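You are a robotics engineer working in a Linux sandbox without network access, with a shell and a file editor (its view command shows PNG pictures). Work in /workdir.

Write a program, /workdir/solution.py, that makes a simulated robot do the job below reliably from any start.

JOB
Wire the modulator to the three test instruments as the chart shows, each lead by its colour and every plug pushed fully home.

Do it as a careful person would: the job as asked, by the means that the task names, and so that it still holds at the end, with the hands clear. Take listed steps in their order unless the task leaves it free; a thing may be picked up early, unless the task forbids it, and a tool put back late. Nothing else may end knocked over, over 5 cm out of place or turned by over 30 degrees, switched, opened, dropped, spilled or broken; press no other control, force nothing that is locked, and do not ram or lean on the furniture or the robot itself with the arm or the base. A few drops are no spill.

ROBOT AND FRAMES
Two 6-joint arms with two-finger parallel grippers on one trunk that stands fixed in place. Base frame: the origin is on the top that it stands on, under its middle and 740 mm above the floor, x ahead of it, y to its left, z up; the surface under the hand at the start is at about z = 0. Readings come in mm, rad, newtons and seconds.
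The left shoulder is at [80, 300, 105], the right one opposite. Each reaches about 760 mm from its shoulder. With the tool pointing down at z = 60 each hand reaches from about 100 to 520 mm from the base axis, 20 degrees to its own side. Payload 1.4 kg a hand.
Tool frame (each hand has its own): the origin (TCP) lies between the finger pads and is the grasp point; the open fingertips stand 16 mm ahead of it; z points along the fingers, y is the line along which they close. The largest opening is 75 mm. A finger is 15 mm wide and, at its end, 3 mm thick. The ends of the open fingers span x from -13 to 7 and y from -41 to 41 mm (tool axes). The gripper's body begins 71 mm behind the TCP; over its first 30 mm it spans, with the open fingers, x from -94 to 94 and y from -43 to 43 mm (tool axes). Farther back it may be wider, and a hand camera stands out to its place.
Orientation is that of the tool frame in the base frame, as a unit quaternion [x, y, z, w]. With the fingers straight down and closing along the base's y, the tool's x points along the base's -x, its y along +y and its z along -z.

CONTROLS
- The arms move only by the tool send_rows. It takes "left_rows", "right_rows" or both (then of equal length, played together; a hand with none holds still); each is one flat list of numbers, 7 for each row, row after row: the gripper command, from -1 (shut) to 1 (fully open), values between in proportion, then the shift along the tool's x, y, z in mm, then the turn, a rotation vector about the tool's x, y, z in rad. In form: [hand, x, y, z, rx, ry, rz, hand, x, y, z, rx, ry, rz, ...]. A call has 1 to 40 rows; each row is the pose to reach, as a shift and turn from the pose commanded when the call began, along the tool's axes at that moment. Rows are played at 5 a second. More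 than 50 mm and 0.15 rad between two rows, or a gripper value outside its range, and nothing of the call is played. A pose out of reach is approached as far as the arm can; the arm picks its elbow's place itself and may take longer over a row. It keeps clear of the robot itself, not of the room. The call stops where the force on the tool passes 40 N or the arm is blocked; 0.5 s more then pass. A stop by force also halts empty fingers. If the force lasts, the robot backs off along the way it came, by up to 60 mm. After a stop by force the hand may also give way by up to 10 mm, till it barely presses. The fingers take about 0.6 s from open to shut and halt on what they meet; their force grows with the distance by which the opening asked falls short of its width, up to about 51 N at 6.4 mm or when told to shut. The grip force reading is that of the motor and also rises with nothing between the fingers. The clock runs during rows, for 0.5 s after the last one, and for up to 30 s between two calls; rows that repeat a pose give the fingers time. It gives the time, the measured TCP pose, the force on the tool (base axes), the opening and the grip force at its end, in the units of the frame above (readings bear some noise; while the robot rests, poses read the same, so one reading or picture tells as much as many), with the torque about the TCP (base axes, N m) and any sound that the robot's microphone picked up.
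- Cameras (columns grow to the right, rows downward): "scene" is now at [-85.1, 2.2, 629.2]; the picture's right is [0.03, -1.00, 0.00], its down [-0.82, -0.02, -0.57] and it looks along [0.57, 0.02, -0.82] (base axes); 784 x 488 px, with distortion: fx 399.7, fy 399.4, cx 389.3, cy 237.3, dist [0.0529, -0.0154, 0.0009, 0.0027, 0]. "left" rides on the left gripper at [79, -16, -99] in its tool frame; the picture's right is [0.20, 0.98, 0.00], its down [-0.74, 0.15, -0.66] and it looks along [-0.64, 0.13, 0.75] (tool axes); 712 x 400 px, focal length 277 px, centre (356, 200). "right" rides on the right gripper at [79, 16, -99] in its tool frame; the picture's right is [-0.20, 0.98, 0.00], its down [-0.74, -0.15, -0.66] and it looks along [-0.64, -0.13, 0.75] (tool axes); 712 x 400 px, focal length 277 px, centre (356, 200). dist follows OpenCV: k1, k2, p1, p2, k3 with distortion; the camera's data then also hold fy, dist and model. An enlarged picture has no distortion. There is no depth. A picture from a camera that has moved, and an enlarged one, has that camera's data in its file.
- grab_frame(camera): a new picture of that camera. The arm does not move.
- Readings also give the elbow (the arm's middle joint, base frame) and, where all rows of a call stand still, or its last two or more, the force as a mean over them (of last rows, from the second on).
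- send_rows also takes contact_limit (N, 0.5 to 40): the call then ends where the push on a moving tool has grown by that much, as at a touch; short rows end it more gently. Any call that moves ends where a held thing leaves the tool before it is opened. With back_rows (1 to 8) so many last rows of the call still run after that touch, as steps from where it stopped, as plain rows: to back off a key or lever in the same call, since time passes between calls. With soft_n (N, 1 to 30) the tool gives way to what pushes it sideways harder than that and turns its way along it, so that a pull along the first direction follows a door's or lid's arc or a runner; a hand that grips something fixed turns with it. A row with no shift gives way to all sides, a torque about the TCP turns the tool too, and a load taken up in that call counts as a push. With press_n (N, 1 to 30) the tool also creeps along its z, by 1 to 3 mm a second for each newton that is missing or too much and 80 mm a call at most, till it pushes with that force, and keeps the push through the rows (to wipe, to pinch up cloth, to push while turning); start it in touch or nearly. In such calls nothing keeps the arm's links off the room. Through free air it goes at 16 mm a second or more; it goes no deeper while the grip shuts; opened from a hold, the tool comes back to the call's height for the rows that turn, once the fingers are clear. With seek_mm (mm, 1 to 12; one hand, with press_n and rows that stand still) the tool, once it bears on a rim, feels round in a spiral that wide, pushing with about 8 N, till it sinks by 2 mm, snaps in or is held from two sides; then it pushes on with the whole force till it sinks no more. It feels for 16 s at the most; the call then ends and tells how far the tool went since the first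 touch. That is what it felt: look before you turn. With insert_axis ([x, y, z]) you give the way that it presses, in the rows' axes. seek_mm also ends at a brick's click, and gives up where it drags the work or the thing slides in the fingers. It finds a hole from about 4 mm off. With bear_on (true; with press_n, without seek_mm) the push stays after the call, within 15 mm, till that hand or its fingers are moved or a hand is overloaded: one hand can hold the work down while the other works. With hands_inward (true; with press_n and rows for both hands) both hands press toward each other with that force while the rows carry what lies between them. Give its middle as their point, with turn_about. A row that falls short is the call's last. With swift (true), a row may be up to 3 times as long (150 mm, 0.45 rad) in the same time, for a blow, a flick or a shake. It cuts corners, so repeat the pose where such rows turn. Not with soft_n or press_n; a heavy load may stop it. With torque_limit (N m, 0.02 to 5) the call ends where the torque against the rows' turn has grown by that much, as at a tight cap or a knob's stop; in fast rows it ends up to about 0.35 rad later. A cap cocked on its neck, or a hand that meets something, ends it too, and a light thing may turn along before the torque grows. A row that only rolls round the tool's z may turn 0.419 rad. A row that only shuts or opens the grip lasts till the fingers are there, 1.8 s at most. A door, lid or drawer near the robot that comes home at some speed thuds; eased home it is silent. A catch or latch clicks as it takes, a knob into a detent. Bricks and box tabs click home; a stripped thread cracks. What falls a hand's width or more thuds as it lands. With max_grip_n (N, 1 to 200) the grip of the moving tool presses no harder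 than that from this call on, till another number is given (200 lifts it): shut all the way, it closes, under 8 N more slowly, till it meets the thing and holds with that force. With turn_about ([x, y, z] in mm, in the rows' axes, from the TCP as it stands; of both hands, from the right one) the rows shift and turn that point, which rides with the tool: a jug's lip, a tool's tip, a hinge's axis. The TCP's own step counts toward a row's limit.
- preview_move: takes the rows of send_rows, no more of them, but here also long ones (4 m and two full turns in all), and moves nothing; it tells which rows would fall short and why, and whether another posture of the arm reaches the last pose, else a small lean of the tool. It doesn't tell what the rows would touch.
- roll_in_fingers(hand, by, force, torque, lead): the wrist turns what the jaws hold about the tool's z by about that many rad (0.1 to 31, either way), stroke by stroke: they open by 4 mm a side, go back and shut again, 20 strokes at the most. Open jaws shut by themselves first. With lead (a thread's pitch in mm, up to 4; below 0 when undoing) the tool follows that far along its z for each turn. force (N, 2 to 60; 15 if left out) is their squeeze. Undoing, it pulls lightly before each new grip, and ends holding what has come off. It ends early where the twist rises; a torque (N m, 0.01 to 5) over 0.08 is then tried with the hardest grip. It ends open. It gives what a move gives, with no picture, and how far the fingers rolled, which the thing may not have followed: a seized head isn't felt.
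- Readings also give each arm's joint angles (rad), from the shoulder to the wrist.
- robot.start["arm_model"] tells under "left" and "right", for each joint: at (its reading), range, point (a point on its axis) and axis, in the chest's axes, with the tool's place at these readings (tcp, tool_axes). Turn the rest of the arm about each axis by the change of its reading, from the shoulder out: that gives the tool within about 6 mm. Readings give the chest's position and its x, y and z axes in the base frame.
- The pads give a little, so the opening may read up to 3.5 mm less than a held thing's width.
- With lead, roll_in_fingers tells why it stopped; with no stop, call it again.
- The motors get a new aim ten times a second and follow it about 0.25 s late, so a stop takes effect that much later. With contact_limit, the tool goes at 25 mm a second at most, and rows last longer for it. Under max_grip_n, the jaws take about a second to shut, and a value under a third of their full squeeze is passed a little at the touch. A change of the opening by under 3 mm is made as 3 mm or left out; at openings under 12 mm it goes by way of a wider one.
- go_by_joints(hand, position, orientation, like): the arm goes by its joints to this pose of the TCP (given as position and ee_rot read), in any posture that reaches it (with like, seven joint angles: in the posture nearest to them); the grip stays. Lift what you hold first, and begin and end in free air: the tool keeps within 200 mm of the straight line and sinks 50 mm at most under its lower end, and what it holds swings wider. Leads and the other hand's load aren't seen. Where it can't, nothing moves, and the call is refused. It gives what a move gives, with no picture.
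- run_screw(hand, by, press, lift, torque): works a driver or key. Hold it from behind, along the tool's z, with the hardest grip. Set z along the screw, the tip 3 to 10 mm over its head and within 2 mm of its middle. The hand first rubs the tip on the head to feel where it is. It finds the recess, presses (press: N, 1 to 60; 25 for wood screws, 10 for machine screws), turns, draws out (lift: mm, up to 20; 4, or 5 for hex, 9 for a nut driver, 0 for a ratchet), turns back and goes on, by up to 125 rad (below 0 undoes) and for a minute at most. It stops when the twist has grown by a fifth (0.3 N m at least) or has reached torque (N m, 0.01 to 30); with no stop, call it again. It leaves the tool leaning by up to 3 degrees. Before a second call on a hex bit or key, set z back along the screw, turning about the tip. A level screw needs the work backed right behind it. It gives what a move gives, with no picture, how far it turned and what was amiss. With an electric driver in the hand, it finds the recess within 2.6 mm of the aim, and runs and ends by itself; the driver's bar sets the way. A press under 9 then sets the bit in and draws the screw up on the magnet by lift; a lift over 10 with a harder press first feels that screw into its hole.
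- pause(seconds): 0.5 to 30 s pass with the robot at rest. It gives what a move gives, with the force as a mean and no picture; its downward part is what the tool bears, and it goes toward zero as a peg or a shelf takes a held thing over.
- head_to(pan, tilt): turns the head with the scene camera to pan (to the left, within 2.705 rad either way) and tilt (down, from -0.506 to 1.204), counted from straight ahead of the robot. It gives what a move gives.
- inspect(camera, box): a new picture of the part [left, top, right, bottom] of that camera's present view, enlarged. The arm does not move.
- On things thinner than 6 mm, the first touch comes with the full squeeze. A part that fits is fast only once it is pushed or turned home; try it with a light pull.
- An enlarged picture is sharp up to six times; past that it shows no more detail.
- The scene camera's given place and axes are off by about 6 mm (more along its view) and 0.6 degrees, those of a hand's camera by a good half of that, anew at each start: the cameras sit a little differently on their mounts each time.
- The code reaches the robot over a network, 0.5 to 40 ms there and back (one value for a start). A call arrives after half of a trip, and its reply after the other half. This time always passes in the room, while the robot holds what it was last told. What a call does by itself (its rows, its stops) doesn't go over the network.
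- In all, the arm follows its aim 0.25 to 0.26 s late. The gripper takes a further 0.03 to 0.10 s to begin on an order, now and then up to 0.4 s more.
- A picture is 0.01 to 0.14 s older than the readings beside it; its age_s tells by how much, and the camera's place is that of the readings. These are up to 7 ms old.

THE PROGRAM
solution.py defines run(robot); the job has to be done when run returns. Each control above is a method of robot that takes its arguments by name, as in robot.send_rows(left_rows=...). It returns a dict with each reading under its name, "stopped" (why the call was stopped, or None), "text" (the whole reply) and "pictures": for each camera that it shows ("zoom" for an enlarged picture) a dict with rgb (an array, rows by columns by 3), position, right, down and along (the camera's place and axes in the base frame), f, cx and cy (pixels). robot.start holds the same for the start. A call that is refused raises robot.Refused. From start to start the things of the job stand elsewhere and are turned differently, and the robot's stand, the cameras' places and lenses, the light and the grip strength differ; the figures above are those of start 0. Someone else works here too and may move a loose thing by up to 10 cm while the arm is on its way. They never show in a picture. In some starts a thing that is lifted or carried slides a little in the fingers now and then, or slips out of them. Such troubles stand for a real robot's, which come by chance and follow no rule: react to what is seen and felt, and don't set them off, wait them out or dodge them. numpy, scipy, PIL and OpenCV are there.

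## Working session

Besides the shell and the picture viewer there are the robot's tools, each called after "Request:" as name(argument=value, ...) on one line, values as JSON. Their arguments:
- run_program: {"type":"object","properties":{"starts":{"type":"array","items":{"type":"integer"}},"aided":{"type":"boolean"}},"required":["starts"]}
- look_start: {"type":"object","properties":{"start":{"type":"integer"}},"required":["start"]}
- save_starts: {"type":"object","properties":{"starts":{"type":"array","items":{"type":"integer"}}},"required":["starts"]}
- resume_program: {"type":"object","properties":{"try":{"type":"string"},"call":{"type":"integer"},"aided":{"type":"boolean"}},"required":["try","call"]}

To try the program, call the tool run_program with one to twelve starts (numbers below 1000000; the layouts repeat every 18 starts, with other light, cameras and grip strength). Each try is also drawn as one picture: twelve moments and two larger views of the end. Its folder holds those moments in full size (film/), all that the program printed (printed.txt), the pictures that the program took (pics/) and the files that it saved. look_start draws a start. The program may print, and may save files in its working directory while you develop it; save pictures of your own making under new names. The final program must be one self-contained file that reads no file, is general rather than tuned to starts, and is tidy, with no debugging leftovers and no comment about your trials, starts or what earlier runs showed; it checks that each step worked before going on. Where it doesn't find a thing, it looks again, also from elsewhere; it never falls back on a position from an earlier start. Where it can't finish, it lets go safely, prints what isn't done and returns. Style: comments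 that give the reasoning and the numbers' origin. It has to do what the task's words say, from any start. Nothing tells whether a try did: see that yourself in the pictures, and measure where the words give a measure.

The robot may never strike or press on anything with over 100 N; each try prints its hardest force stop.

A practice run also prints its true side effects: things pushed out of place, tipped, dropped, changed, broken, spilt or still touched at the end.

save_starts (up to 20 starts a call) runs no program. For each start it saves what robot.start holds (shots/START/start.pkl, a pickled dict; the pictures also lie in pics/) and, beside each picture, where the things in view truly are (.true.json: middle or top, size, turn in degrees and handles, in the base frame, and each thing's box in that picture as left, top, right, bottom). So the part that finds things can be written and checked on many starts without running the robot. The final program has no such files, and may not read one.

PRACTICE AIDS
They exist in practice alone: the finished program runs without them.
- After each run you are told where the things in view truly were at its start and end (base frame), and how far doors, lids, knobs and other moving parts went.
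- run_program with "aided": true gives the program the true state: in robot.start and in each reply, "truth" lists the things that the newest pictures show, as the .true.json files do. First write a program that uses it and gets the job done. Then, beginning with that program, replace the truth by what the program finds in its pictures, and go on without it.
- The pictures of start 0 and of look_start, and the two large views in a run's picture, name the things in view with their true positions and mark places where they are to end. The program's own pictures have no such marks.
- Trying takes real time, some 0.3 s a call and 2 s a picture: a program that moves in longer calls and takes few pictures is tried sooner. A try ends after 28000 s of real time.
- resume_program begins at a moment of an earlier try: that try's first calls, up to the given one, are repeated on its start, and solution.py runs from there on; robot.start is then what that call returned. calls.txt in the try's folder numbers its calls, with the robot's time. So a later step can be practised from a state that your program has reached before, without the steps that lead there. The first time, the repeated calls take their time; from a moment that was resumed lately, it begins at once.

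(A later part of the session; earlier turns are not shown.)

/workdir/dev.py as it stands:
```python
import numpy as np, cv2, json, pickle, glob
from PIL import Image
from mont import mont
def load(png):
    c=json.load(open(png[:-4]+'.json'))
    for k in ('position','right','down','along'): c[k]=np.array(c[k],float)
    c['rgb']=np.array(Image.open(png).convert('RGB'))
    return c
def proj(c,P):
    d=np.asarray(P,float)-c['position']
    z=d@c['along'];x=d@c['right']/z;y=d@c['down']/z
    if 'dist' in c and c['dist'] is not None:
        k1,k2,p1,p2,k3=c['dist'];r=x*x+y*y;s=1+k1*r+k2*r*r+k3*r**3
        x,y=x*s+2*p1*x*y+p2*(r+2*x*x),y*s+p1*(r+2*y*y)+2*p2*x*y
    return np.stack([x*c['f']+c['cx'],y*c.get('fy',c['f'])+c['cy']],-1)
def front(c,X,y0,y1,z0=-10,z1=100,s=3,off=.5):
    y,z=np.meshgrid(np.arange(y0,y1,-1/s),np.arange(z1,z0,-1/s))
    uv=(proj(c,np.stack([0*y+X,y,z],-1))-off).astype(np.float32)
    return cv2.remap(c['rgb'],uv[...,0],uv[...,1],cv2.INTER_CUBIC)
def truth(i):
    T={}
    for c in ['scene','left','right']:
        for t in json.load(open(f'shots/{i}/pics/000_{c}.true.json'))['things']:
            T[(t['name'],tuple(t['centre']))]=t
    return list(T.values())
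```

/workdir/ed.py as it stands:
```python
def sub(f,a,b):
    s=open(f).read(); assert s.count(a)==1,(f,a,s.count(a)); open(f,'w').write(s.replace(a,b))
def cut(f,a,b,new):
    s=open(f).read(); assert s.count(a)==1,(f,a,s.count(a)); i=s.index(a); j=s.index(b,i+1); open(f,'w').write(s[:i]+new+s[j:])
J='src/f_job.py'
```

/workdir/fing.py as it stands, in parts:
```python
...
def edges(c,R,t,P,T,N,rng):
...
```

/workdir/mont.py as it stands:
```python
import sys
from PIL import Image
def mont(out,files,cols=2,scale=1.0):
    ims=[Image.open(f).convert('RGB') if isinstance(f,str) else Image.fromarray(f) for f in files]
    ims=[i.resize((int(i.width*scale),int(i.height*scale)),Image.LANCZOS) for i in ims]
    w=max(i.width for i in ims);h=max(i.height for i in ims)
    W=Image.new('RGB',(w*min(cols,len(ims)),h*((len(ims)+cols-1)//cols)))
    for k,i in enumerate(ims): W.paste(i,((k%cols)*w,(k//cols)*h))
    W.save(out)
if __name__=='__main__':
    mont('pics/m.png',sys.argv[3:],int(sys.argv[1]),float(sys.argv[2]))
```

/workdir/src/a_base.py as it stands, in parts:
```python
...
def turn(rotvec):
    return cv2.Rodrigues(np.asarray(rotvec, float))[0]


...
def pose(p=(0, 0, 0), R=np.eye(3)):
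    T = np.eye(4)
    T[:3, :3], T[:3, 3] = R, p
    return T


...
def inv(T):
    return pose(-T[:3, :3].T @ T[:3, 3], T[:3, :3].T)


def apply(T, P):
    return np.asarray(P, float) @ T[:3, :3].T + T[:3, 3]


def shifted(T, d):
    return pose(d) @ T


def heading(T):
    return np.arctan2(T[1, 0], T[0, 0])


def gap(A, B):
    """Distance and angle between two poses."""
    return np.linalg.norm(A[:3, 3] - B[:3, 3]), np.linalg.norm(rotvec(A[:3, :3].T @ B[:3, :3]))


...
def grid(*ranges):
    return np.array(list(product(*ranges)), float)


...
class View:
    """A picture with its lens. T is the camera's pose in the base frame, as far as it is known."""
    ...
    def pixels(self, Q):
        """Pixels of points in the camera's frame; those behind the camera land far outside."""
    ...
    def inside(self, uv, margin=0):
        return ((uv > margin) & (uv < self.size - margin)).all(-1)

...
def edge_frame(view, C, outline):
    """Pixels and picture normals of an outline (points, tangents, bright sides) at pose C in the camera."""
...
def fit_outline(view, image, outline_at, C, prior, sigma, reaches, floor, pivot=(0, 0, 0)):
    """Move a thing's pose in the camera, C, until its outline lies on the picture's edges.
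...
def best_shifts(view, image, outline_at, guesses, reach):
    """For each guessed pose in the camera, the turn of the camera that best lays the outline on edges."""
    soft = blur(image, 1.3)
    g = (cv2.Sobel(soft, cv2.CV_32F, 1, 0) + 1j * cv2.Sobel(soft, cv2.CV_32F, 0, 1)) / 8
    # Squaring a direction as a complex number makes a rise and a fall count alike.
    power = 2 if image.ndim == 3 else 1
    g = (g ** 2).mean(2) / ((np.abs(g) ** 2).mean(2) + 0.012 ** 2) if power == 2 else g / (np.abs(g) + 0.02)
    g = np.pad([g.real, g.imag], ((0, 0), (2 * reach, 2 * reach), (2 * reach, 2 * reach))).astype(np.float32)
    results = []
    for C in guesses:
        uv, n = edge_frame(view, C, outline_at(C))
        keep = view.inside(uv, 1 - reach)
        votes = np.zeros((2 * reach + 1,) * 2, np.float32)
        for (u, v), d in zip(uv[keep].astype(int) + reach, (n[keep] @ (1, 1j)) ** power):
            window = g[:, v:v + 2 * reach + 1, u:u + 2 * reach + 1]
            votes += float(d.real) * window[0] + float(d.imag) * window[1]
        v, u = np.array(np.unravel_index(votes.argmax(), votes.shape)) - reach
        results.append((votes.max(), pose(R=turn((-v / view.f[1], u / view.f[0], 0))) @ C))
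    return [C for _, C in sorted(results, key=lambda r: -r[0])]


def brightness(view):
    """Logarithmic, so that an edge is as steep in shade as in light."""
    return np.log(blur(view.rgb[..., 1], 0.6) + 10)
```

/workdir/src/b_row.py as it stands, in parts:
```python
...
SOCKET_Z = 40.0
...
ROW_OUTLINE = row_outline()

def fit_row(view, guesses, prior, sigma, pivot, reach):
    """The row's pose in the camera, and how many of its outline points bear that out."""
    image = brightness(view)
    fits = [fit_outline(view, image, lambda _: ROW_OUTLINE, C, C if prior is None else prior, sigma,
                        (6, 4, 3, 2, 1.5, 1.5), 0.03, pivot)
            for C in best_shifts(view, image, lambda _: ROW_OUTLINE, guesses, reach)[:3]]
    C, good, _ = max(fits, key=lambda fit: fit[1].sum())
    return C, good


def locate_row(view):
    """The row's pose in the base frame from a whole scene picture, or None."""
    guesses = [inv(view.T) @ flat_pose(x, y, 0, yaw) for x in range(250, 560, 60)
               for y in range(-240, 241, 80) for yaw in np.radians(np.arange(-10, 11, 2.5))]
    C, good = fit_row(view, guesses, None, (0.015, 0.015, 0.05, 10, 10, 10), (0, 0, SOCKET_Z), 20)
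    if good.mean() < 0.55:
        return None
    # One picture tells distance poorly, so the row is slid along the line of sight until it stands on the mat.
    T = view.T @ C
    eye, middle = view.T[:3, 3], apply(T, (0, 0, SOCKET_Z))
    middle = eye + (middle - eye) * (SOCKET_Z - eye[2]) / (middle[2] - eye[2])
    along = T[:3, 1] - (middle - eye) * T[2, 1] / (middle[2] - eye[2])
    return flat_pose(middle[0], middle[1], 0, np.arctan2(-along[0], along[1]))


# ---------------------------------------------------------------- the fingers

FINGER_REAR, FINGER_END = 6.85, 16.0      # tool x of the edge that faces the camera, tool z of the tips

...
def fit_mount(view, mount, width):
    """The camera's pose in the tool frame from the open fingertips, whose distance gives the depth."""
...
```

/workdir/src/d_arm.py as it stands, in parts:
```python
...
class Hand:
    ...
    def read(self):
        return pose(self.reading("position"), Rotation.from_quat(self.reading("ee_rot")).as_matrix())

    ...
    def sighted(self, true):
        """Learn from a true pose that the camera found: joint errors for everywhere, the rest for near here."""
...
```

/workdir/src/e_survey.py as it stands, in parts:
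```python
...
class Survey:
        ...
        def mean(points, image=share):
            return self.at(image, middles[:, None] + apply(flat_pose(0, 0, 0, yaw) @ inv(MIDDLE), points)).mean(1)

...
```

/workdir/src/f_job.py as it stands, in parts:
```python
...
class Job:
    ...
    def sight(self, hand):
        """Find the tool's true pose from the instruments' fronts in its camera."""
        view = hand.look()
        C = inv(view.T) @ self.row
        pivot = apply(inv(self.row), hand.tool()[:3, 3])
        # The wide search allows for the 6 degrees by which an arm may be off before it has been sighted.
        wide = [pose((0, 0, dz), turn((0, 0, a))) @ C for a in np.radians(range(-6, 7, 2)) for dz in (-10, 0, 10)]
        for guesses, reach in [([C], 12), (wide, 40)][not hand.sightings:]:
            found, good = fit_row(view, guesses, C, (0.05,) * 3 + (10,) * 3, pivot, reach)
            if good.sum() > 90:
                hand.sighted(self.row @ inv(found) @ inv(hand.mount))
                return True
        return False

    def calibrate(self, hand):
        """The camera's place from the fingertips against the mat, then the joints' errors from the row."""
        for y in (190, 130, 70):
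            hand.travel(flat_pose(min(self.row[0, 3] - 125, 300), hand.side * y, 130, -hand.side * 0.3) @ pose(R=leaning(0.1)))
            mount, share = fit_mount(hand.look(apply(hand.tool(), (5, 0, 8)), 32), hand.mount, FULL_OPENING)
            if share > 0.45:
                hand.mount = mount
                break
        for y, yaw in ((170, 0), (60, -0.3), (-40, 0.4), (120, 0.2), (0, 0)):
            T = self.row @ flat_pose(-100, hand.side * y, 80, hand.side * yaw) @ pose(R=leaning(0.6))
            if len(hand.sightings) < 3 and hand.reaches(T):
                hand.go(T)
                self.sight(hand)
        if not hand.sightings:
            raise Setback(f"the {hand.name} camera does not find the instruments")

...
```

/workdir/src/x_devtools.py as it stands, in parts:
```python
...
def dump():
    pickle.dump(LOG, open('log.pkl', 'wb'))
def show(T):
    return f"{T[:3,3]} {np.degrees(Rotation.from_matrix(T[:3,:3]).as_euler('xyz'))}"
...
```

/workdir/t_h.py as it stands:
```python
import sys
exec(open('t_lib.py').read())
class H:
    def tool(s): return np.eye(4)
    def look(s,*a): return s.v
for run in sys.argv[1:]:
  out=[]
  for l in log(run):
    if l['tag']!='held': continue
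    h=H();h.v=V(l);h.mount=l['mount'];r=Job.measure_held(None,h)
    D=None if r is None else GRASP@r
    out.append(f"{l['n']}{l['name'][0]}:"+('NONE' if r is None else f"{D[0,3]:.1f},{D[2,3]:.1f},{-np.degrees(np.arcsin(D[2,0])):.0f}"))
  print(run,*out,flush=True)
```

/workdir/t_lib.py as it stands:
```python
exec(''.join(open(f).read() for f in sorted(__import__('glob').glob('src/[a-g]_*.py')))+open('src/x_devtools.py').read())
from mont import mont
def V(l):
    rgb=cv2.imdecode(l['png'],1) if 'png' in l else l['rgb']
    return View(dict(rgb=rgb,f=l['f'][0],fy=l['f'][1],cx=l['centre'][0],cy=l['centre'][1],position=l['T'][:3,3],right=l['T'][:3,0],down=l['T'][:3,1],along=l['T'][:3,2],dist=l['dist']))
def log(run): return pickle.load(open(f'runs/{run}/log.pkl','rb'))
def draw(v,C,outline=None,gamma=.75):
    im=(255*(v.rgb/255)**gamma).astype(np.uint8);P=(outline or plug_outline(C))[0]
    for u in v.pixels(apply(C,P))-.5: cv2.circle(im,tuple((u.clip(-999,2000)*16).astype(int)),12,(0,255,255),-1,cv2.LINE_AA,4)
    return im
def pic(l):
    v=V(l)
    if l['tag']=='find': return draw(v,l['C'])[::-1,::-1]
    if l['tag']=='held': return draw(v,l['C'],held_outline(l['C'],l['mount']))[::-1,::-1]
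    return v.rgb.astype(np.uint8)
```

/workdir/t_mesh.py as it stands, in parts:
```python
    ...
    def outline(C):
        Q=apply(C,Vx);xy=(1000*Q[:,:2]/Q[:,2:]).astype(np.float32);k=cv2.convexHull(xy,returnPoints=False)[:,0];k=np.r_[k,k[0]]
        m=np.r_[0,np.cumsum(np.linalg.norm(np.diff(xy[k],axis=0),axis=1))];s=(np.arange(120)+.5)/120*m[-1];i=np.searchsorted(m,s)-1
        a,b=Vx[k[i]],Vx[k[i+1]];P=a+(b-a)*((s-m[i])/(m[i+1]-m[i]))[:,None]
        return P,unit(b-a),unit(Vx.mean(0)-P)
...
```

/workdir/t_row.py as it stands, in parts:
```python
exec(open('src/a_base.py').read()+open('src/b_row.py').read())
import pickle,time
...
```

```bash
cd /workdir; python3 - <<'E'
from dev import *
ims=[np.array(Image.open(f'runs/023_start11/pics/{n}_right.png').convert('RGB')) for n in (415,432,465,496)]
mont('pics/m.png',ims,2,1.1)
E
```

```text
(no output)
```

View /workdir/pics/m.png

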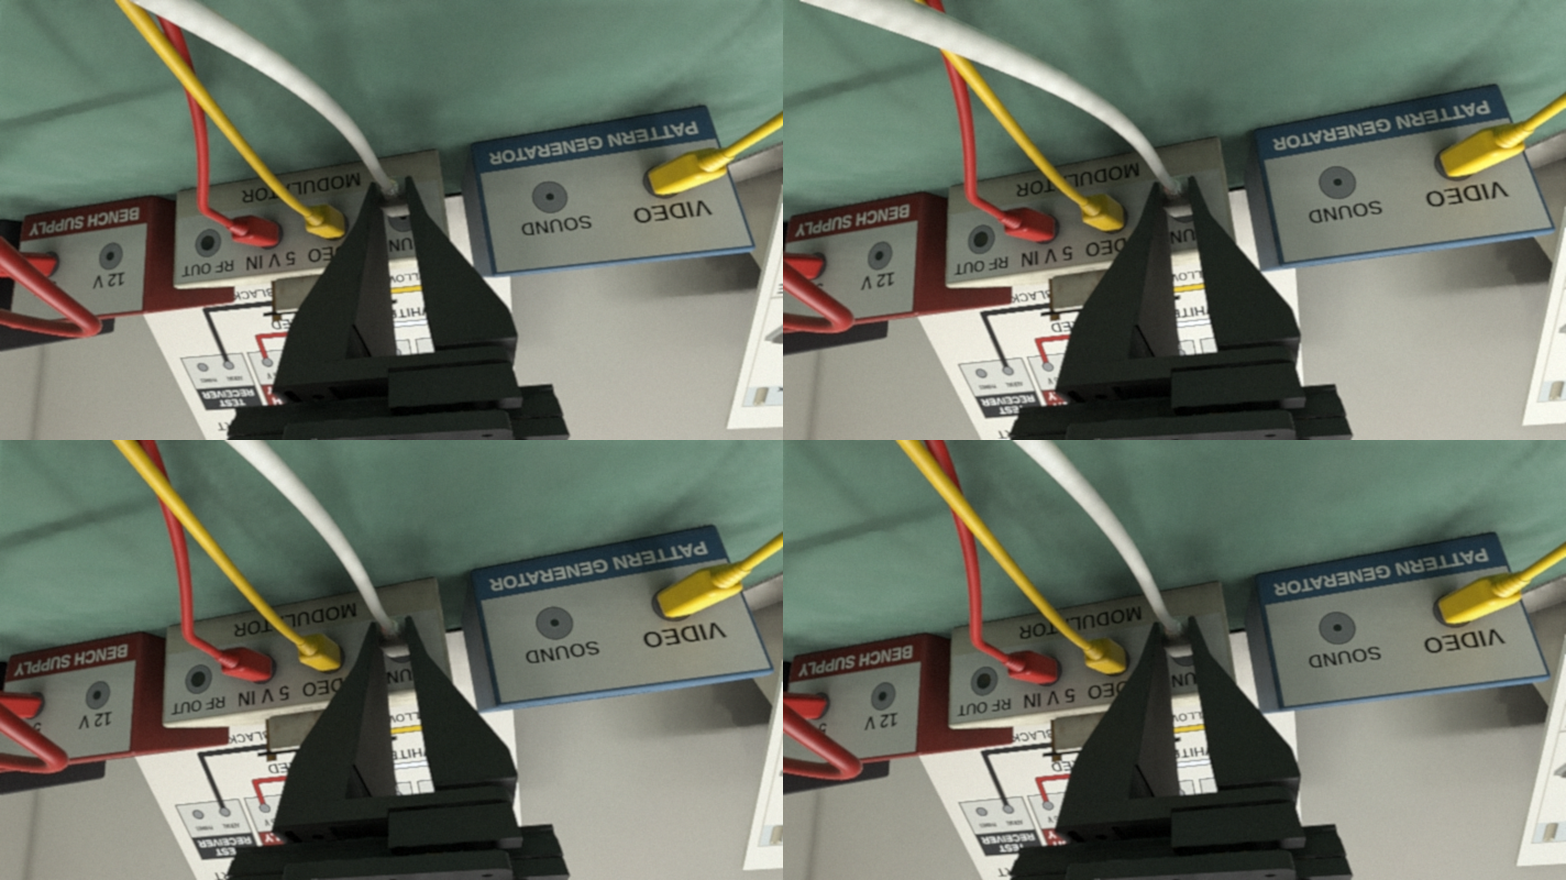

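```bash
cd /workdir; grep -c "SIGHT FAILED" runs/02[0-3]*/out.txt | tr '\n' ' '; cat > t_s.py <<'E'
import sys
exec(open('t_lib.py').read())
from dev import load
run=sys.argv[1];row=[l for l in log(run) if l['tag']=='tile'][0]['row'];ims=[]
for n in sys.argv[2:]:
    v=View(load(f'runs/{run}/pics/{n}.png'));C=inv(v.T)@row;pivot=(-30,124,50)
    wide=[pose((0,0,dz),turn((0,0,a)))@C for a in np.radians(range(-6,7,2)) for dz in (-10,0,10)]
    F,good=fit_row(v,wide,C,(0.05,)*3+(10,)*3,pivot,40)
    print(n,good.sum(),show(inv(F)@v.T.__class__(v.T.shape) if 0 else inv(C)@F))
    im=v.rgb.astype(np.uint8).copy()
    for u,g in zip(v.pixels(apply(F,ROW_OUTLINE[0]))-.5,good): cv2.circle(im,tuple((u.clip(-999,2000)*16).astype(int)),14,(0,255,255) if g else (255,0,255),-1,cv2.LINE_AA,4)
    ims.append(im)
mont('pics/m.png',ims,2,1.1)
E
python3 t_s.py 023_start11 413_right 415_right 417_right 419_right
```

```text
runs/020_start0/out.txt:0 runs/020_start3/out.txt:0 runs/021_start12/out.txt:0 runs/021_start3/out.txt:0 runs/021_start4/out.txt:0 runs/021_start9/out.txt:0 runs/022_start1/out.txt:0 runs/022_start12/out.txt:0 runs/022_start4/out.txt:0 runs/022_start9/out.txt:0 runs/023_start10/out.txt:0 runs/023_start11/out.txt:2 runs/023_start5/out.txt:0 runs/023_start6/out.txt:0 runs/023_start8/out.txt:0 413_right 235 [-2.3 -5.8 -0.4] [ 0.   2.1 -0.9]
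415_right 230 [-2.2 -5.9 -0.3] [-0.   1.9 -0.9]
417_right 232 [-2.2 -6.  -0.3] [-0.   1.8 -0.9]
419_right 230 [-2.7 -5.5  0.1] [ 0.1  2.3 -0.9]
```

View /workdir/pics/m.png

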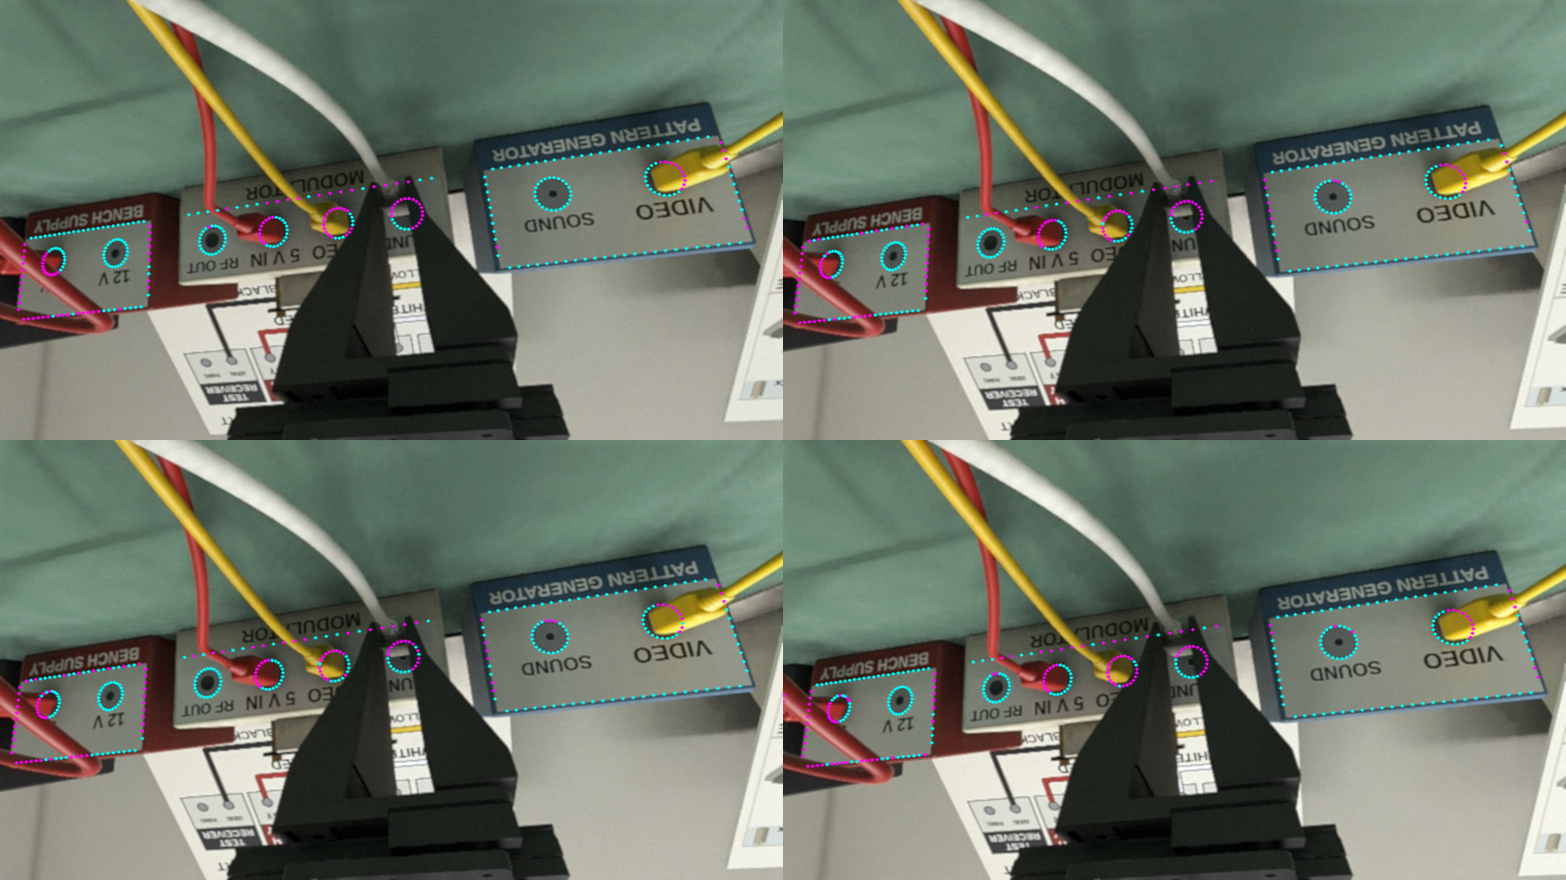

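```bash
cd /workdir; ls runs/023_start11/pics/*.png | grep -v 000_ | sed -n '115,123p'; ls runs/023_start11/pics/*.png | wc -l; grep -c "grab_frame\|inspect" runs/023_start11/replies.txt; sed -n '374,382p' runs/023_start11/replies.txt | cut -c1-200; cat runs/023_start11/pics/415_right.json | tr -d ' \n' | cut -c1-400
```

```text
runs/023_start11/pics/407_zoom.png
runs/023_start11/pics/409_right.png
runs/023_start11/pics/411_right.png
runs/023_start11/pics/413_right.png
runs/023_start11/pics/415_right.png
runs/023_start11/pics/417_right.png
runs/023_start11/pics/419_right.png
runs/023_start11/pics/421_right.png
runs/023_start11/pics/423_right.png
174
171
#374 send_rows {'right_rows': (2, [-1.0, -2.79, -0.58, 2.29, 0.0, 0.01, -0.0])} :: t: 368.3 | right_position: [353.2, 90.6, 49.2] | right_ee_rot: [-0.001, 0.947, -0.011, 0.321] | right_contact_force: 
#375 grab_frame {'camera': 'right'} :: taken
#376 send_rows {'right_rows': (2, [-1.0, 0.34, 1.62, 0.66, 0.0, 0.01, 0.0])} :: t: 369.3 | right_position: [354.3, 93.2, 48.2] | right_ee_rot: [-0.001, 0.949, -0.011, 0.315] | right_contact_force: [-2
#377 grab_frame {'camera': 'right'} :: taken
#378 send_rows {'right_rows': (2, [-1.0, 0.56, -0.6, -0.62, 0.0, 0.0, 0.01])} :: t: 370.5 | right_position: [354.4, 93.2, 48.2] | right_ee_rot: [-0.001, 0.949, -0.011, 0.315] | right_contact_force: [-
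#379 grab_frame {'camera': 'right'} :: taken
#380 send_rows {'right_rows': (2, [-1.0, 0.62, -0.6, -0.67, 0.0, 0.0, 0.01])} :: t: 371.9 | right_position: [353.4, 91.0, 46.0] | right_ee_rot: [0.002, 0.95, -0.012, 0.311] | right_contact_force: [2.3
#381 grab_frame {'camera': 'right'} :: taken
#382 send_rows {'right_rows': (2, [-1.0, -3.74, 0.93, -4.65, -0.02, -0.0, 0.01])} :: t: 373.0 | right_position: [353.2, 92.4, 52.2] | right_ee_rot: [0.003, 0.951, -0.003, 0.311] | right_contact_force:
{"position":[231.7,110.9,79.5],"right":[0.1664,0.9809,0.1004],"down":[0.2,-0.1333,0.9707],"along":[0.9655,-0.1414,-0.2184],"f":276.7,"cx":356.0,"cy":200.0,"age_s":0.021}
```

```bash
cd /workdir; python3 - <<'E'
import re
R={}
for l in open('runs/023_start11/replies.txt'):
    m=re.match(r'#(\d+) send_rows.*right_position: (\[.*?\]) \| right_ee_rot: (\[.*?\])',l)
    if m: R[int(m[1])]=(eval(m[2]),eval(m[3]))
import numpy as np
from scipy.spatial.transform import Rotation
np.set_printoptions(precision=1,suppress=True)
for l in open('runs/023_start11/out.txt'):
    m=re.match(r'\s+(sight|SIGHT FAILED) \[(.*?)\] \[(.*?)\].*# (\d+)',l)
    if m and int(m[4])-1 in R and (int(m[4]) in (371,373,375,377,381,383,393,409,425,441,455)):
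        p,q=R[int(m[4])-1];e=np.array(m[2].split(),float);a=np.array(m[3].split(),float)
        print(m[4],np.array(p)-e,np.degrees((Rotation.from_quat(q)*Rotation.from_euler('y',180-40,degrees=True).inv()).as_rotvec())-a)
E
grep -n "^mount\|^serves" runs/023_start11/out.txt | cut -c1-330
cat > t_s2.py <<'E'
import sys
exec(open('t_lib.py').read())
from dev import load
run=sys.argv[1];row=[l for l in log(run) if l['tag']=='tile'][0]['row']
rng=np.random.default_rng(0)
for n in sys.argv[2:]:
    v=View(load(f'runs/{run}/pics/{n}.png'));C=inv(v.T)@row;pivot=np.array((-30,124,50.))
    wide=lambda C:[pose((0,0,dz),turn((0,0,a)))@C for a in np.radians(range(-6,7,2)) for dz in (-10,0,10)]
    F,good=fit_row(v,wide(C),C,(0.05,)*3+(10,)*3,pivot,40)
    for k in range(14):
        D=pose(rng.normal(0,4,3),turn(rng.normal(0,.02,3)));P=F@pose(pivot)@D@pose(-pivot)
        out=[]
        for g,r in (([P],12),(wide(P),40)):
            G,gd=fit_row(v,g,P,(0.05,)*3+(10,)*3,pivot,r);out.append((int(gd.sum()),round(float(gap(G@pose(pivot),F@pose(pivot))[0]),1)))
        print(n,show(D),out)
E
python3 t_s2.py 023_start11 409_right
```

```text
371 [358.6  92.2  48.3] [-1.1  2.6 -0.5]
373 [358.2  92.1  48.1] [-1.   3.3 -0.3]
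375 [358.2  92.3  47.7] [-1.   3.4 -0.6]
377 [358.3  92.3  48.3] [-1.   3.4 -0.6]
381 [358.   92.7  53. ] [-0.   3.7 -0.5]
383 [358.5  92.3  53.2] [ 0.1  3.7 -0.3]
393 [358.7  91.7  51.8] [-0.   3.5 -0.6]
409 [358.5  92.2  53.3] [-0.1  3.2 -0.5]
425 [359.1  92.   53.2] [-0.   3.8 -0.5]
441 [360.8  92.3  50.5] [-0.2  2.3 -0.5]
455 [361.3  91.3  49.9] [-0.1  3.  -0.5]
2:mount [ 80.  -16.2 -97.4] 0.64
6:mount [ 79.6  15.5 -96.9] 0.62
10:serves {0: 'l', 3: 'lr', 1: 'l', 2: 'lr', 4: 'lr', 7: 'r', 5: 'lr', 8: 'r'} [array([  0.4,   0.2,  -0.9,  -2. ,   0.4,  -1. , -11.7,   3.9,  -1.7]), array([ 0.4, -0.4, -0.4, -1.2,  1. , -0.8, -5.2,  0.6, -5.5])] t 32.6
409_right [ 0.5 -0.5  2.6] [ 0.1 -0.6  0.4] [(230, 0.0), (230, 0.0)]
409_right [ 5.2  3.8 -2.8] [-1.5 -0.7  0.1] [(85, 5.7), (230, 0.0)]
409_right [-9.3 -0.9 -5. ] [-0.8 -0.6 -0.4] [(103, 13.1), (223, 0.3)]
409_right [ 1.6  4.2 -0.5] [ 1.6 -0.8  0.4] [(74, 4.7), (230, 0.0)]
409_right [ 3.6  0.4 -3. ] [-1.1 -0.5  0.3] [(96, 3.8), (230, 0.0)]
409_right [-4.  -0.8 -0.6] [0.6 0.2 0.4] [(231, 0.0), (231, 0.0)]
409_right [-2.6 -0.5  3.1] [ 1.7 -1.5  1.7] [(88, 5.6), (230, 0.1)]
409_right [5.4 3.1 1.1] [-0.3  1.7  2.2] [(232, 0.0), (232, 0.0)]
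409_right [7.2 5.3 1.4] [-1.4  0.   0.8] [(84, 4.8), (231, 0.0)]
409_right [-5.2  1.6  1.7] [ 0.8 -1.4 -0.8] [(96, 9.5), (100, 3.2)]
409_right [-1.7 -4.7  7. ] [-0.6  0.4 -0.3] [(231, 0.0), (231, 0.0)]
409_right [6.3 5.3 2.5] [-2.5  0.1  0.8] [(74, 8.6), (231, 0.0)]
409_right [ 4.  -2.5  7.3] [-1.5 -0.7  1.1] [(97, 4.0), (166, 2.3)]
409_right [0.2 8.  0.8] [-0.7 -0.4 -1.2] [(143, 3.3), (179, 1.8)]
```

```bash
cd /workdir; cat > t_s3.py <<'E'
import sys,glob,time
exec(open('t_lib.py').read())
from dev import load
out=[]
for run in sys.argv[1:]:
  row=[l for l in log(run) if l['tag']=='tile'][0]['row']
  fs=[f for f in sorted(glob.glob(f'runs/{run}/pics/*.png')) if ('left' in f or 'right' in f) and '000_' not in f]
  res=[]
  for f in fs[1:6:2]+fs[8::7]:
    v=View(load(f));C=inv(v.T)@row;pivot=apply(inv(row),apply(v.T,(0,0,125)))
    if abs(v.T[0,2])<.5: continue
    wide=lambda C:[pose((0,0,dz),turn((0,0,a)))@C for a in np.radians(range(-6,7,2)) for dz in (-10,0,10)]
    F,good=fit_row(v,wide(C),C,(0.05,)*3+(10,)*3,pivot,40);g0=good.sum()
    for k in range(2):
        G,g=fit_row(v,wide(F),C,(0.05,)*3+(10,)*3,pivot,20)
        if g.sum()>good.sum(): F,good=G,g
    seen=v.inside(v.pixels(apply(F,ROW_OUTLINE[0])),2).sum()
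    res.append(f"{f[-9]}{pivot[1]:.0f}:{good.sum()}/{good.sum()/seen:.2f}"+(f"({g0})" if g0<good.sum()-10 else ''))
    out.append((f,row,F,pivot,good.sum()))
  print(run,*res,flush=True)
pickle.dump(out,open('sights.pkl','wb'))
E
time python3 t_s3.py 023_start11 023_start5 023_start6 023_start8 023_start10 022_start9 022_start4
```

```text
023_start11 _69:504/0.94 r-169:261/0.69 r35:258/0.59 _261:143/0.81 _261:140/0.82 _48:310/0.90(169) r-128:207/0.57 _76:274/0.81(190) _90:249/0.83 _87:242/0.81(180) _87:247/0.83(151) r-129:192/0.54 r119:243/0.66 r118:238/0.67 r116:232/0.65 r118:230/0.65 _209:135/0.62 _207:138/0.66
023_start5 _42:442/0.82(211) r-170:314/0.84 r26:302/0.69 r68:340/0.91(96) _248:140/0.78 _250:133/0.75 _106:204/0.76 _107:196/0.75 r-135:309/0.86 _188:137/0.63 _190:136/0.65 r26:255/0.70(88) r-15:302/0.79 r-216:208/0.70
023_start6 _42:514/0.96(354) r-170:241/0.62 r34:269/0.60 _250:144/0.80 _63:297/0.89 _65:273/0.91(94) _191:153/0.73(98) _107:212/0.78(100) r-133:217/0.60(89) r-214:174/0.56(80)
023_start8 _66:502/0.94 r-171:232/0.65 r46:299/0.69 _260:139/0.81 _85:266/0.88 _85:265/0.90 _126:204/0.81 _204:141/0.68 _2:284/0.80 r-202:211/0.68 r-209:204/0.68 r-123:244/0.68 r45:241/0.66(228)
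023_start10 _75:410/0.76 r-171:313/0.80 r32:287/0.64 _262:141/0.79 _262:133/0.78 _93:233/0.77 r32:328/0.86(117) _-108:102/0.22(90) _-109:221/0.53 _210:138/0.66 _134:160/0.59(110) _10:212/0.59 r-210:203/0.66
022_start9 _62:460/0.86(211) r-170:287/0.74 r35:266/0.60 _41:300/0.88 r-130:230/0.64 r-129:257/0.72 r78:299/0.82 _264:130/0.76 _265:124/0.75 _265:127/0.77 _124:191/0.73(150) _204:61/0.27 _207:123/0.59(87) _-2:226/0.69
022_start4 _56:496/0.93 r-170:329/0.85 r32:320/0.72 _256:141/0.81 _258:131/0.80 _-8:333/0.89 _-11:319/0.94 _-8:307/0.94 r-211:223/0.75 r-212:224/0.73 r-212:222/0.74 r-212:237/0.77 r-212:223/0.73 r-211:222/0.74 r-211:215/0.71 r-212:217/0.73 r-212:228/0.76 _77:255/0.86 _34:290/0.85 r-135:275/0.76 r-132:288/0.80 _119:191/0.72 _120:184/0.73 _200:134/0.64(87)
real	1m5.164s
user	1m3.283s
sys	0m1.322s
```

```bash
cd /workdir; python3 - <<'E'
from ed import *
A='src/a_base.py'
sub(A,'''the turn of the camera that best lays the outline on edges."""''','''the shift across the view that best lays the outline on edges."""''')
sub(A,'''        uv, n = edge_frame(view, C, outline_at(C))
        keep = view.inside(uv, 1 - reach)
''','''        outline = outline_at(C)
        uv, n = edge_frame(view, C, outline)
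        keep = view.inside(uv, 1 - reach)
''')
sub(A,'''        results.append((votes.max(), pose(R=turn((-v / view.f[1], u / view.f[0], 0))) @ C))''','''        depth = apply(C, outline[0][keep])[:, 2].sum() / max(keep.sum(), 1)
        results.append((votes.max(), shifted(C, (*(depth * np.array([u, v]) / view.f), 0))))''')
E
cat > t_s4.py <<'E'
import sys,time
exec(open('t_lib.py').read())
from dev import load
S=pickle.load(open('sights.pkl','rb'))
rng=np.random.default_rng(0)
def about(C,pivot,n,step,dstep):
    return [C@pose(pivot+(x,0,0),turn((a,0,b)))@pose(-pivot) for x,a,b in grid((-dstep,0,dstep),*[step*np.arange(-n,n+1)]*2)]
def one(v,P,pivot,n,step,dstep,reach):
    return fit_row(v,about(P,pivot,n,step,dstep) if n else [P],P,(0.05,)*3+(10,)*3,pivot,reach)
for name,sd,sa,args in (('narrow0',2.5,.012,(0,0,0,16)),('narrow1',2.5,.012,(1,.02,4,20)),('mid1',4,.02,(1,.025,6,30)),('wide',7,.04,(3,.03,10,50))):
    bad=[];t=time.time();rng=np.random.default_rng(0)
    for f,row,F,pivot,cnt in S[::(2 if name=='wide' else 1)]:
        v=View(load(f));D=pose(rng.normal(0,sd,3),turn(rng.normal(0,sa,3)));P=F@pose(pivot)@D@pose(-pivot)
        G,g=one(v,P,pivot,*args);e=gap(G@pose(pivot),F@pose(pivot))[0]
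        if e>.7: bad.append((int(g.sum()),int(cnt),round(float(e),1)))
    print(name,len(S),round((time.time()-t)/len(S),2),len(bad),bad,flush=True)
E
python3 t_s4.py
```

```text
narrow0 106 0.05 15 [(181, 249, 2.4), (96, 243, 3.2), (63, 135, 5.9), (55, 138, 5.6), (116, 340, 5.6), (206, 514, 5.5), (78, 297, 8.0), (88, 273, 2.8), (100, 266, 2.9), (96, 284, 7.0), (92, 102, 9.4), (196, 460, 3.2), (59, 61, 2.4), (86, 290, 6.7), (52, 184, 7.9)]
narrow1 106 0.2 4 [(97, 297, 3.7), (112, 284, 3.2), (102, 102, 10.7), (134, 61, 2.4)]
mid1 106 0.22 5 [(75, 297, 8.0), (94, 284, 6.9), (95, 102, 9.6), (48, 61, 17.5), (92, 290, 4.3)]
wide 106 0.6 5 [(306, 313, 1.1), (229, 102, 29.2), (136, 230, 0.9), (74, 123, 7.9), (55, 290, 10.4)]
```

```bash
cd /workdir; cat > t_s5.py <<'E'
import sys,time
src=open('t_s4.py').read();exec(src[:src.index('for name,')])
ims=[]
def dr(v,F,col,im):
    for u in v.pixels(apply(F,ROW_OUTLINE[0]))-.5: cv2.circle(im,tuple((u.clip(-999,2000)*16).astype(int)),10,col,-1,cv2.LINE_AA,4)
rng=np.random.default_rng(0)
for f,row,F,pivot,cnt in S:
    D=pose(rng.normal(0,4,3),turn(rng.normal(0,.02,3)));P=F@pose(pivot)@D@pose(-pivot)
    if cnt not in (297,284,290): continue
    v=View(load(f));G,g=one(v,P,pivot,1,.025,6,30)
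    if g.sum()>200: continue
    image=brightness(v);B=best_shifts(v,image,lambda _:ROW_OUTLINE,about(P,pivot,1,.025,6),30)
    print(f,show(D))
    for b in B[:8]:
        G2,g2,_=fit_outline(v,image,lambda _:ROW_OUTLINE,b,P,(0.05,)*3+(10,)*3,(6,4,3,2,1.5,1.5),.03,pivot)
        G3,g3,_=fit_outline(v,image,lambda _:ROW_OUTLINE,b,P,(0.05,)*3+(10,)*3,(10,8,6,4,3,2,1.5,1.5),.03,pivot)
        print('  ',show(inv(F@pose(pivot))@b@pose(pivot)),g2.sum(),g3.sum())
    im=v.rgb.astype(np.uint8).copy();dr(v,G,(255,0,255),im);dr(v,B[0],(255,255,0),im);ims.append(im)
mont('pics/m.png',ims,2,1.1)
E
python3 t_s5.py
```

```text
runs/023_start6/pics/111_left.png [-0.  -2.2 -3.5] [ 3.5 -0.  -2.3]
   [1.3 1.5 6.7] [ 2.1 -0.1 -0.9] 69 73
   [ 4.4  4.2 -7.3] [ 2.1 -0.1 -0.9] 75 76
   [-1.5  4.4 -6.5] [ 2.1 -0.  -2.3] 69 80
   [7.5 0.6 7.1] [ 2.1 -0.  -2.3] 72 62
   [6.9 5.1 7.2] [ 2.1  0.1 -3.7] 60 70
   [-6.1 -2.9 -4.7] [ 2.1 -0.1 -0.9] 65 73
   [-6.8  1.2 -5.3] [ 2.1 -0.  -2.3] 78 72
   [ 8.5 -5.   8.5] [ 3.5 -0.1 -0.9] 64 57
runs/023_start8/pics/251_left.png [4.8 2.5 2.2] [-4.3  0.3 -0. ]
   [-1.1 -0.2  0.7] [-2.9  0.3 -0. ] 68 115
   [-2.4  2.9 -4.2] [-2.9  0.2 -1.5] 94 90
   [ 3.6  0.6 -6.2] [-2.9  0.2 -1.5] 94 81
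   [ 4.1 -1.1 -4.5] [-2.9  0.3 -0. ] 92 90
   [ 4.3 -3.1 -4.9] [-2.9  0.4  1.4] 72 92
   [-0.8 -0.7  2. ] [-4.3  0.3 -0. ] 62 61
   [  2.3  -1.3 -15. ] [-5.8  0.3 -0. ] 74 77
   [-1.2  1.8  1.7] [-4.3  0.2 -1.5] 60 70
runs/022_start4/pics/575_left.png [-4.6 -5.5 -0.9] [2.6 0.3 0.9]
   [ 0.1  0.6 -3.6] [ 1.2  0.3 -0.6] 81 92
   [ 0.7 -3.9 -3.7] [1.2 0.3 0.9] 92 290
   [-5.3 -4.  -3.6] [ 1.2  0.3 -0.6] 81 75
   [-0.6 -0.1 -7.9] [ 2.6  0.4 -0.5] 76 75
   [ 0.3 -6.4 -7.8] [2.6 0.3 0.9] 82 85
   [ 1.3 -3.3  0. ] [1.2 0.3 2.3] 290 290
   [-5.8 -5.2 -7.1] [ 2.6  0.4 -0.5] 83 76
   [-4.6 -2.   1.7] [1.2 0.3 2.3] 151 290
```

View /workdir/pics/m.png

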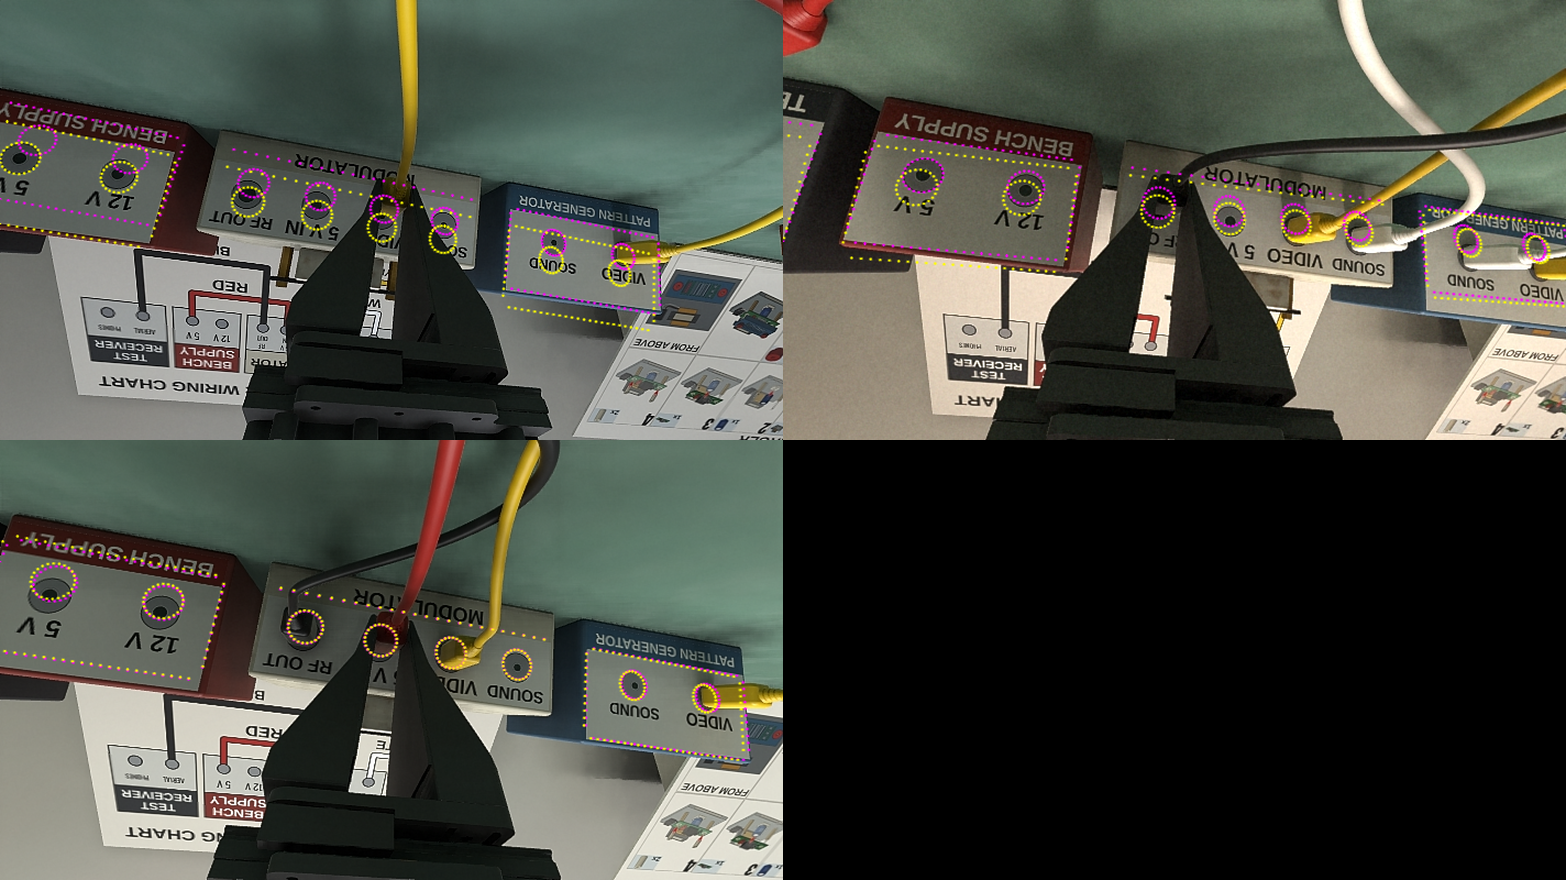

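```bash
cd /workdir; python3 - <<'E'
from ed import *
B='src/b_row.py'
cut(B,'def fit_row(view','def locate_row','''def fit_row(view, guesses, prior, sigma, pivot, reach):
    """The row's pose in the camera, how many of its outline points bear that out, and how many are in view."""
    image = brightness(view)
    fits = [fit_outline(view, image, lambda _: ROW_OUTLINE, C, C if prior is None else prior, sigma,
                        (9, 6, 4, 3, 2, 1.5, 1.5), 0.03, pivot)
            for C in best_shifts(view, image, lambda _: ROW_OUTLINE, guesses, reach)[:4]]
    return max(((C, good.sum(), seen.sum()) for C, good, seen in fits), key=lambda fit: fit[1])


def track_row(view, C, pivot):
    """The row's pose in a hand's camera, looked for ever more widely round C, or None.

    A fit that has caught on the wrong edges has up to 0.66 of its points borne out, mostly under 0.4;
    the true one has 0.53 to 0.96. The widest search allows for the 6 degrees by which an arm may be off.
    """
    fits = []
    for roll, yaws, depths, reach, enough in ((0, (0,), (0,), 16, 0.7), (0.05, (-0.025, 0, 0.025), (-5, 0, 5), 24, 0.5),
                                              (0.11, np.arange(-0.09, 0.1, 0.03), (-12, 0, 12), 50, 0.42)):
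        guesses = [C @ pose(pivot + (x, 0, 0), turn((a, 0, b))) @ pose(-pivot)
                   for x, a, b in grid(depths, np.arange(-roll, roll + 0.01, 0.0167), yaws)]
        fits.append(fit_row(view, guesses, C, (0.05,) * 3 + (10,) * 3, pivot, reach))
        found, good, seen = max(fits, key=lambda fit: fit[1])
        if good > max(enough * seen, 90):
            return found
    return None


''')
sub(B,'''    C, good = fit_row(view, guesses, None, (0.015, 0.015, 0.05, 10, 10, 10), (0, 0, SOCKET_Z), 20)
    if good.mean() < 0.55:''','''    C, good, _ = fit_row(view, guesses, None, (0.015, 0.015, 0.05, 10, 10, 10), (0, 0, SOCKET_Z), 20)
    if good < 0.55 * len(ROW_OUTLINE[0]):''')
cut(J,'        C = inv(view.T) @ self.row\n','    def calibrate','''        found = track_row(view, inv(view.T) @ self.row, apply(inv(self.row), hand.tool()[:3, 3]))
        if found is not None:
            hand.sighted(self.row @ inv(found) @ inv(hand.mount))
        return found is not None

''')
E
cat > t_s4.py <<'E'
import sys,time
exec(open('t_lib.py').read())
from dev import load
S=pickle.load(open('sights.pkl','rb'))
for sd,sa in ((2.5,.012),(4,.02),(7,.04)):
    bad=[];t=time.time();rng=np.random.default_rng(0)
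    for f,row,F,pivot,cnt in S:
        v=View(load(f));D=pose(rng.normal(0,sd,3),turn(rng.normal(0,sa,3)));P=F@pose(pivot)@D@pose(-pivot)
        G=track_row(v,P,pivot);e=99 if G is None else gap(G@pose(pivot),F@pose(pivot))[0]
        if e>.7: bad.append((int(cnt),round(float(e),1)))
    print(sd,len(S),round((time.time()-t)/len(S),2),len(bad),bad,flush=True)
for i in range(18):
    st=pickle.load(open(f'shots/{i}/start.pkl','rb'));r=locate_row(View(st['pictures']['scene']));print(None if r is None else (*r[:2,3].round().tolist(),round(float(np.degrees(heading(r))),1)),end=' ')
for run in ('023_start11','023_start5','023_start6','023_start8','023_start10','022_start9','022_start4'):
    for l in log(run):
        if l['tag']=='mount': m,s=fit_mount(V(l),l['mount'],75.);print(m[:3,3],round(s,2),end=' ')
E
python3 t_s4.py; grep -h ^mount runs/023_start{11,5,6,8,10}/out.txt runs/022_start{9,4}/out.txt | tr '\n' ' '; python3 t_h.py 022_start4 023_start11
```

```text
2.5 106 0.32 2 [(102, 29.2), (61, 99.0)]
4 106 0.38 2 [(102, 29.3), (61, 1.7)]
7 106 0.41 7 [(274, 3.1), (232, 0.8), (139, 7.2), (284, 99.0), (102, 29.2), (460, 0.8), (61, 1.8)]
(454.0, 11.0, -0.7) (461.0, 15.0, -0.4) (404.0, -25.0, 0.7) (440.0, -78.0, -0.3) (401.0, -24.0, -0.2) (402.0, -19.0, 0.1) (389.0, 30.0, -0.3) (408.0, -37.0, -0.3) (403.0, -25.0, 0.4) (357.0, 17.0, -0.1) (351.0, 21.0, -0.4) (402.0, -25.0, 0.4) (357.0, -80.0, -1.2) (450.0, 11.0, -0.4) (448.0, -30.0, -0.1) (400.0, -32.0, -0.9) (464.0, -81.0, -0.1) (444.0, -28.0, -0.1) [ 80.  -16.2 -97.4] 0.62 [ 79.6  15.5 -96.9] 0.62 [  85.9  -16.1 -102.7] 0.71 [ 79.2  14.4 -91.9] 0.54 [  84.7  -19.  -103.6] 0.66 [  81.6   18.9 -101.4] 0.7 [ 78.7 -14.6 -95.5] 0.7 [ 78.3  16.9 -95.9] 0.73 [ 83.3 -19.6 -97.4] 0.62 [ 80.3  22.2 -97.7] 0.54 [ 76.6 -17.6 -96.8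] 0.64 [ 78.6  20.7 -98.1] 0.54 [ 78.1 -15.5 -96.1] 0.71 [ 80.6  15.3 -99.8] 0.62 mount [ 80.  -16.2 -97.4] 0.64 mount [ 79.6  15.5 -96.9] 0.62 mount [  85.9  -16.1 -102.7] 0.71 mount [ 79.1  14.4 -91.7] 0.57 mount [  84.7  -19.  -103.6] 0.66 mount [  81.5   18.9 -100.9] 0.66 mount [ 78.7 -14.6 -95.5] 0.7 mount [ 78.3  16.9 -95.9] 0.73 mount [ 83.3 -19.6 -97.4] 0.62 mount [ 80.3  22.2 -97.7] 0.54 mount [ 76.6 -17.6 -96.7] 0.66 mount [ 78.6  20.7 -98.1] 0.54 mount [ 78.1 -15.5 -96.1] 0.71 mount [ 80.6  15.3 -99.8] 0.64 022_start4 91y:-3.0,-0.3,-1 146b:-2.2,-0.2,-0 196b:1.2,-1.0,-1 228b:NONE 244b:-1.7,-1.0,0 280b:NONE 333b:NONE 437b:-1.1,-1.3,7 491y:-2.5,-0.5,-1 528r:-2.7,-0.7,-1 564r:0.2,-0.8,-1 612w:0.7,-0.3,-1 674w:2.8,-1.3,-1
023_start11 56y:-2.8,1.0,-2 137r:-1.6,-0.1,-1 170r:-1.4,-0.7,1 204y:NONE 206y:NONE 208y:NONE 240y:-2.9,-4.8,3 286r:NONE 288r:NONE 290r:NONE 369w:2.7,-1.0,-1 407w:2.9,-1.0,-1 439w:0.5,-0.5,-1 509w:-0.8,-0.4,-1
```

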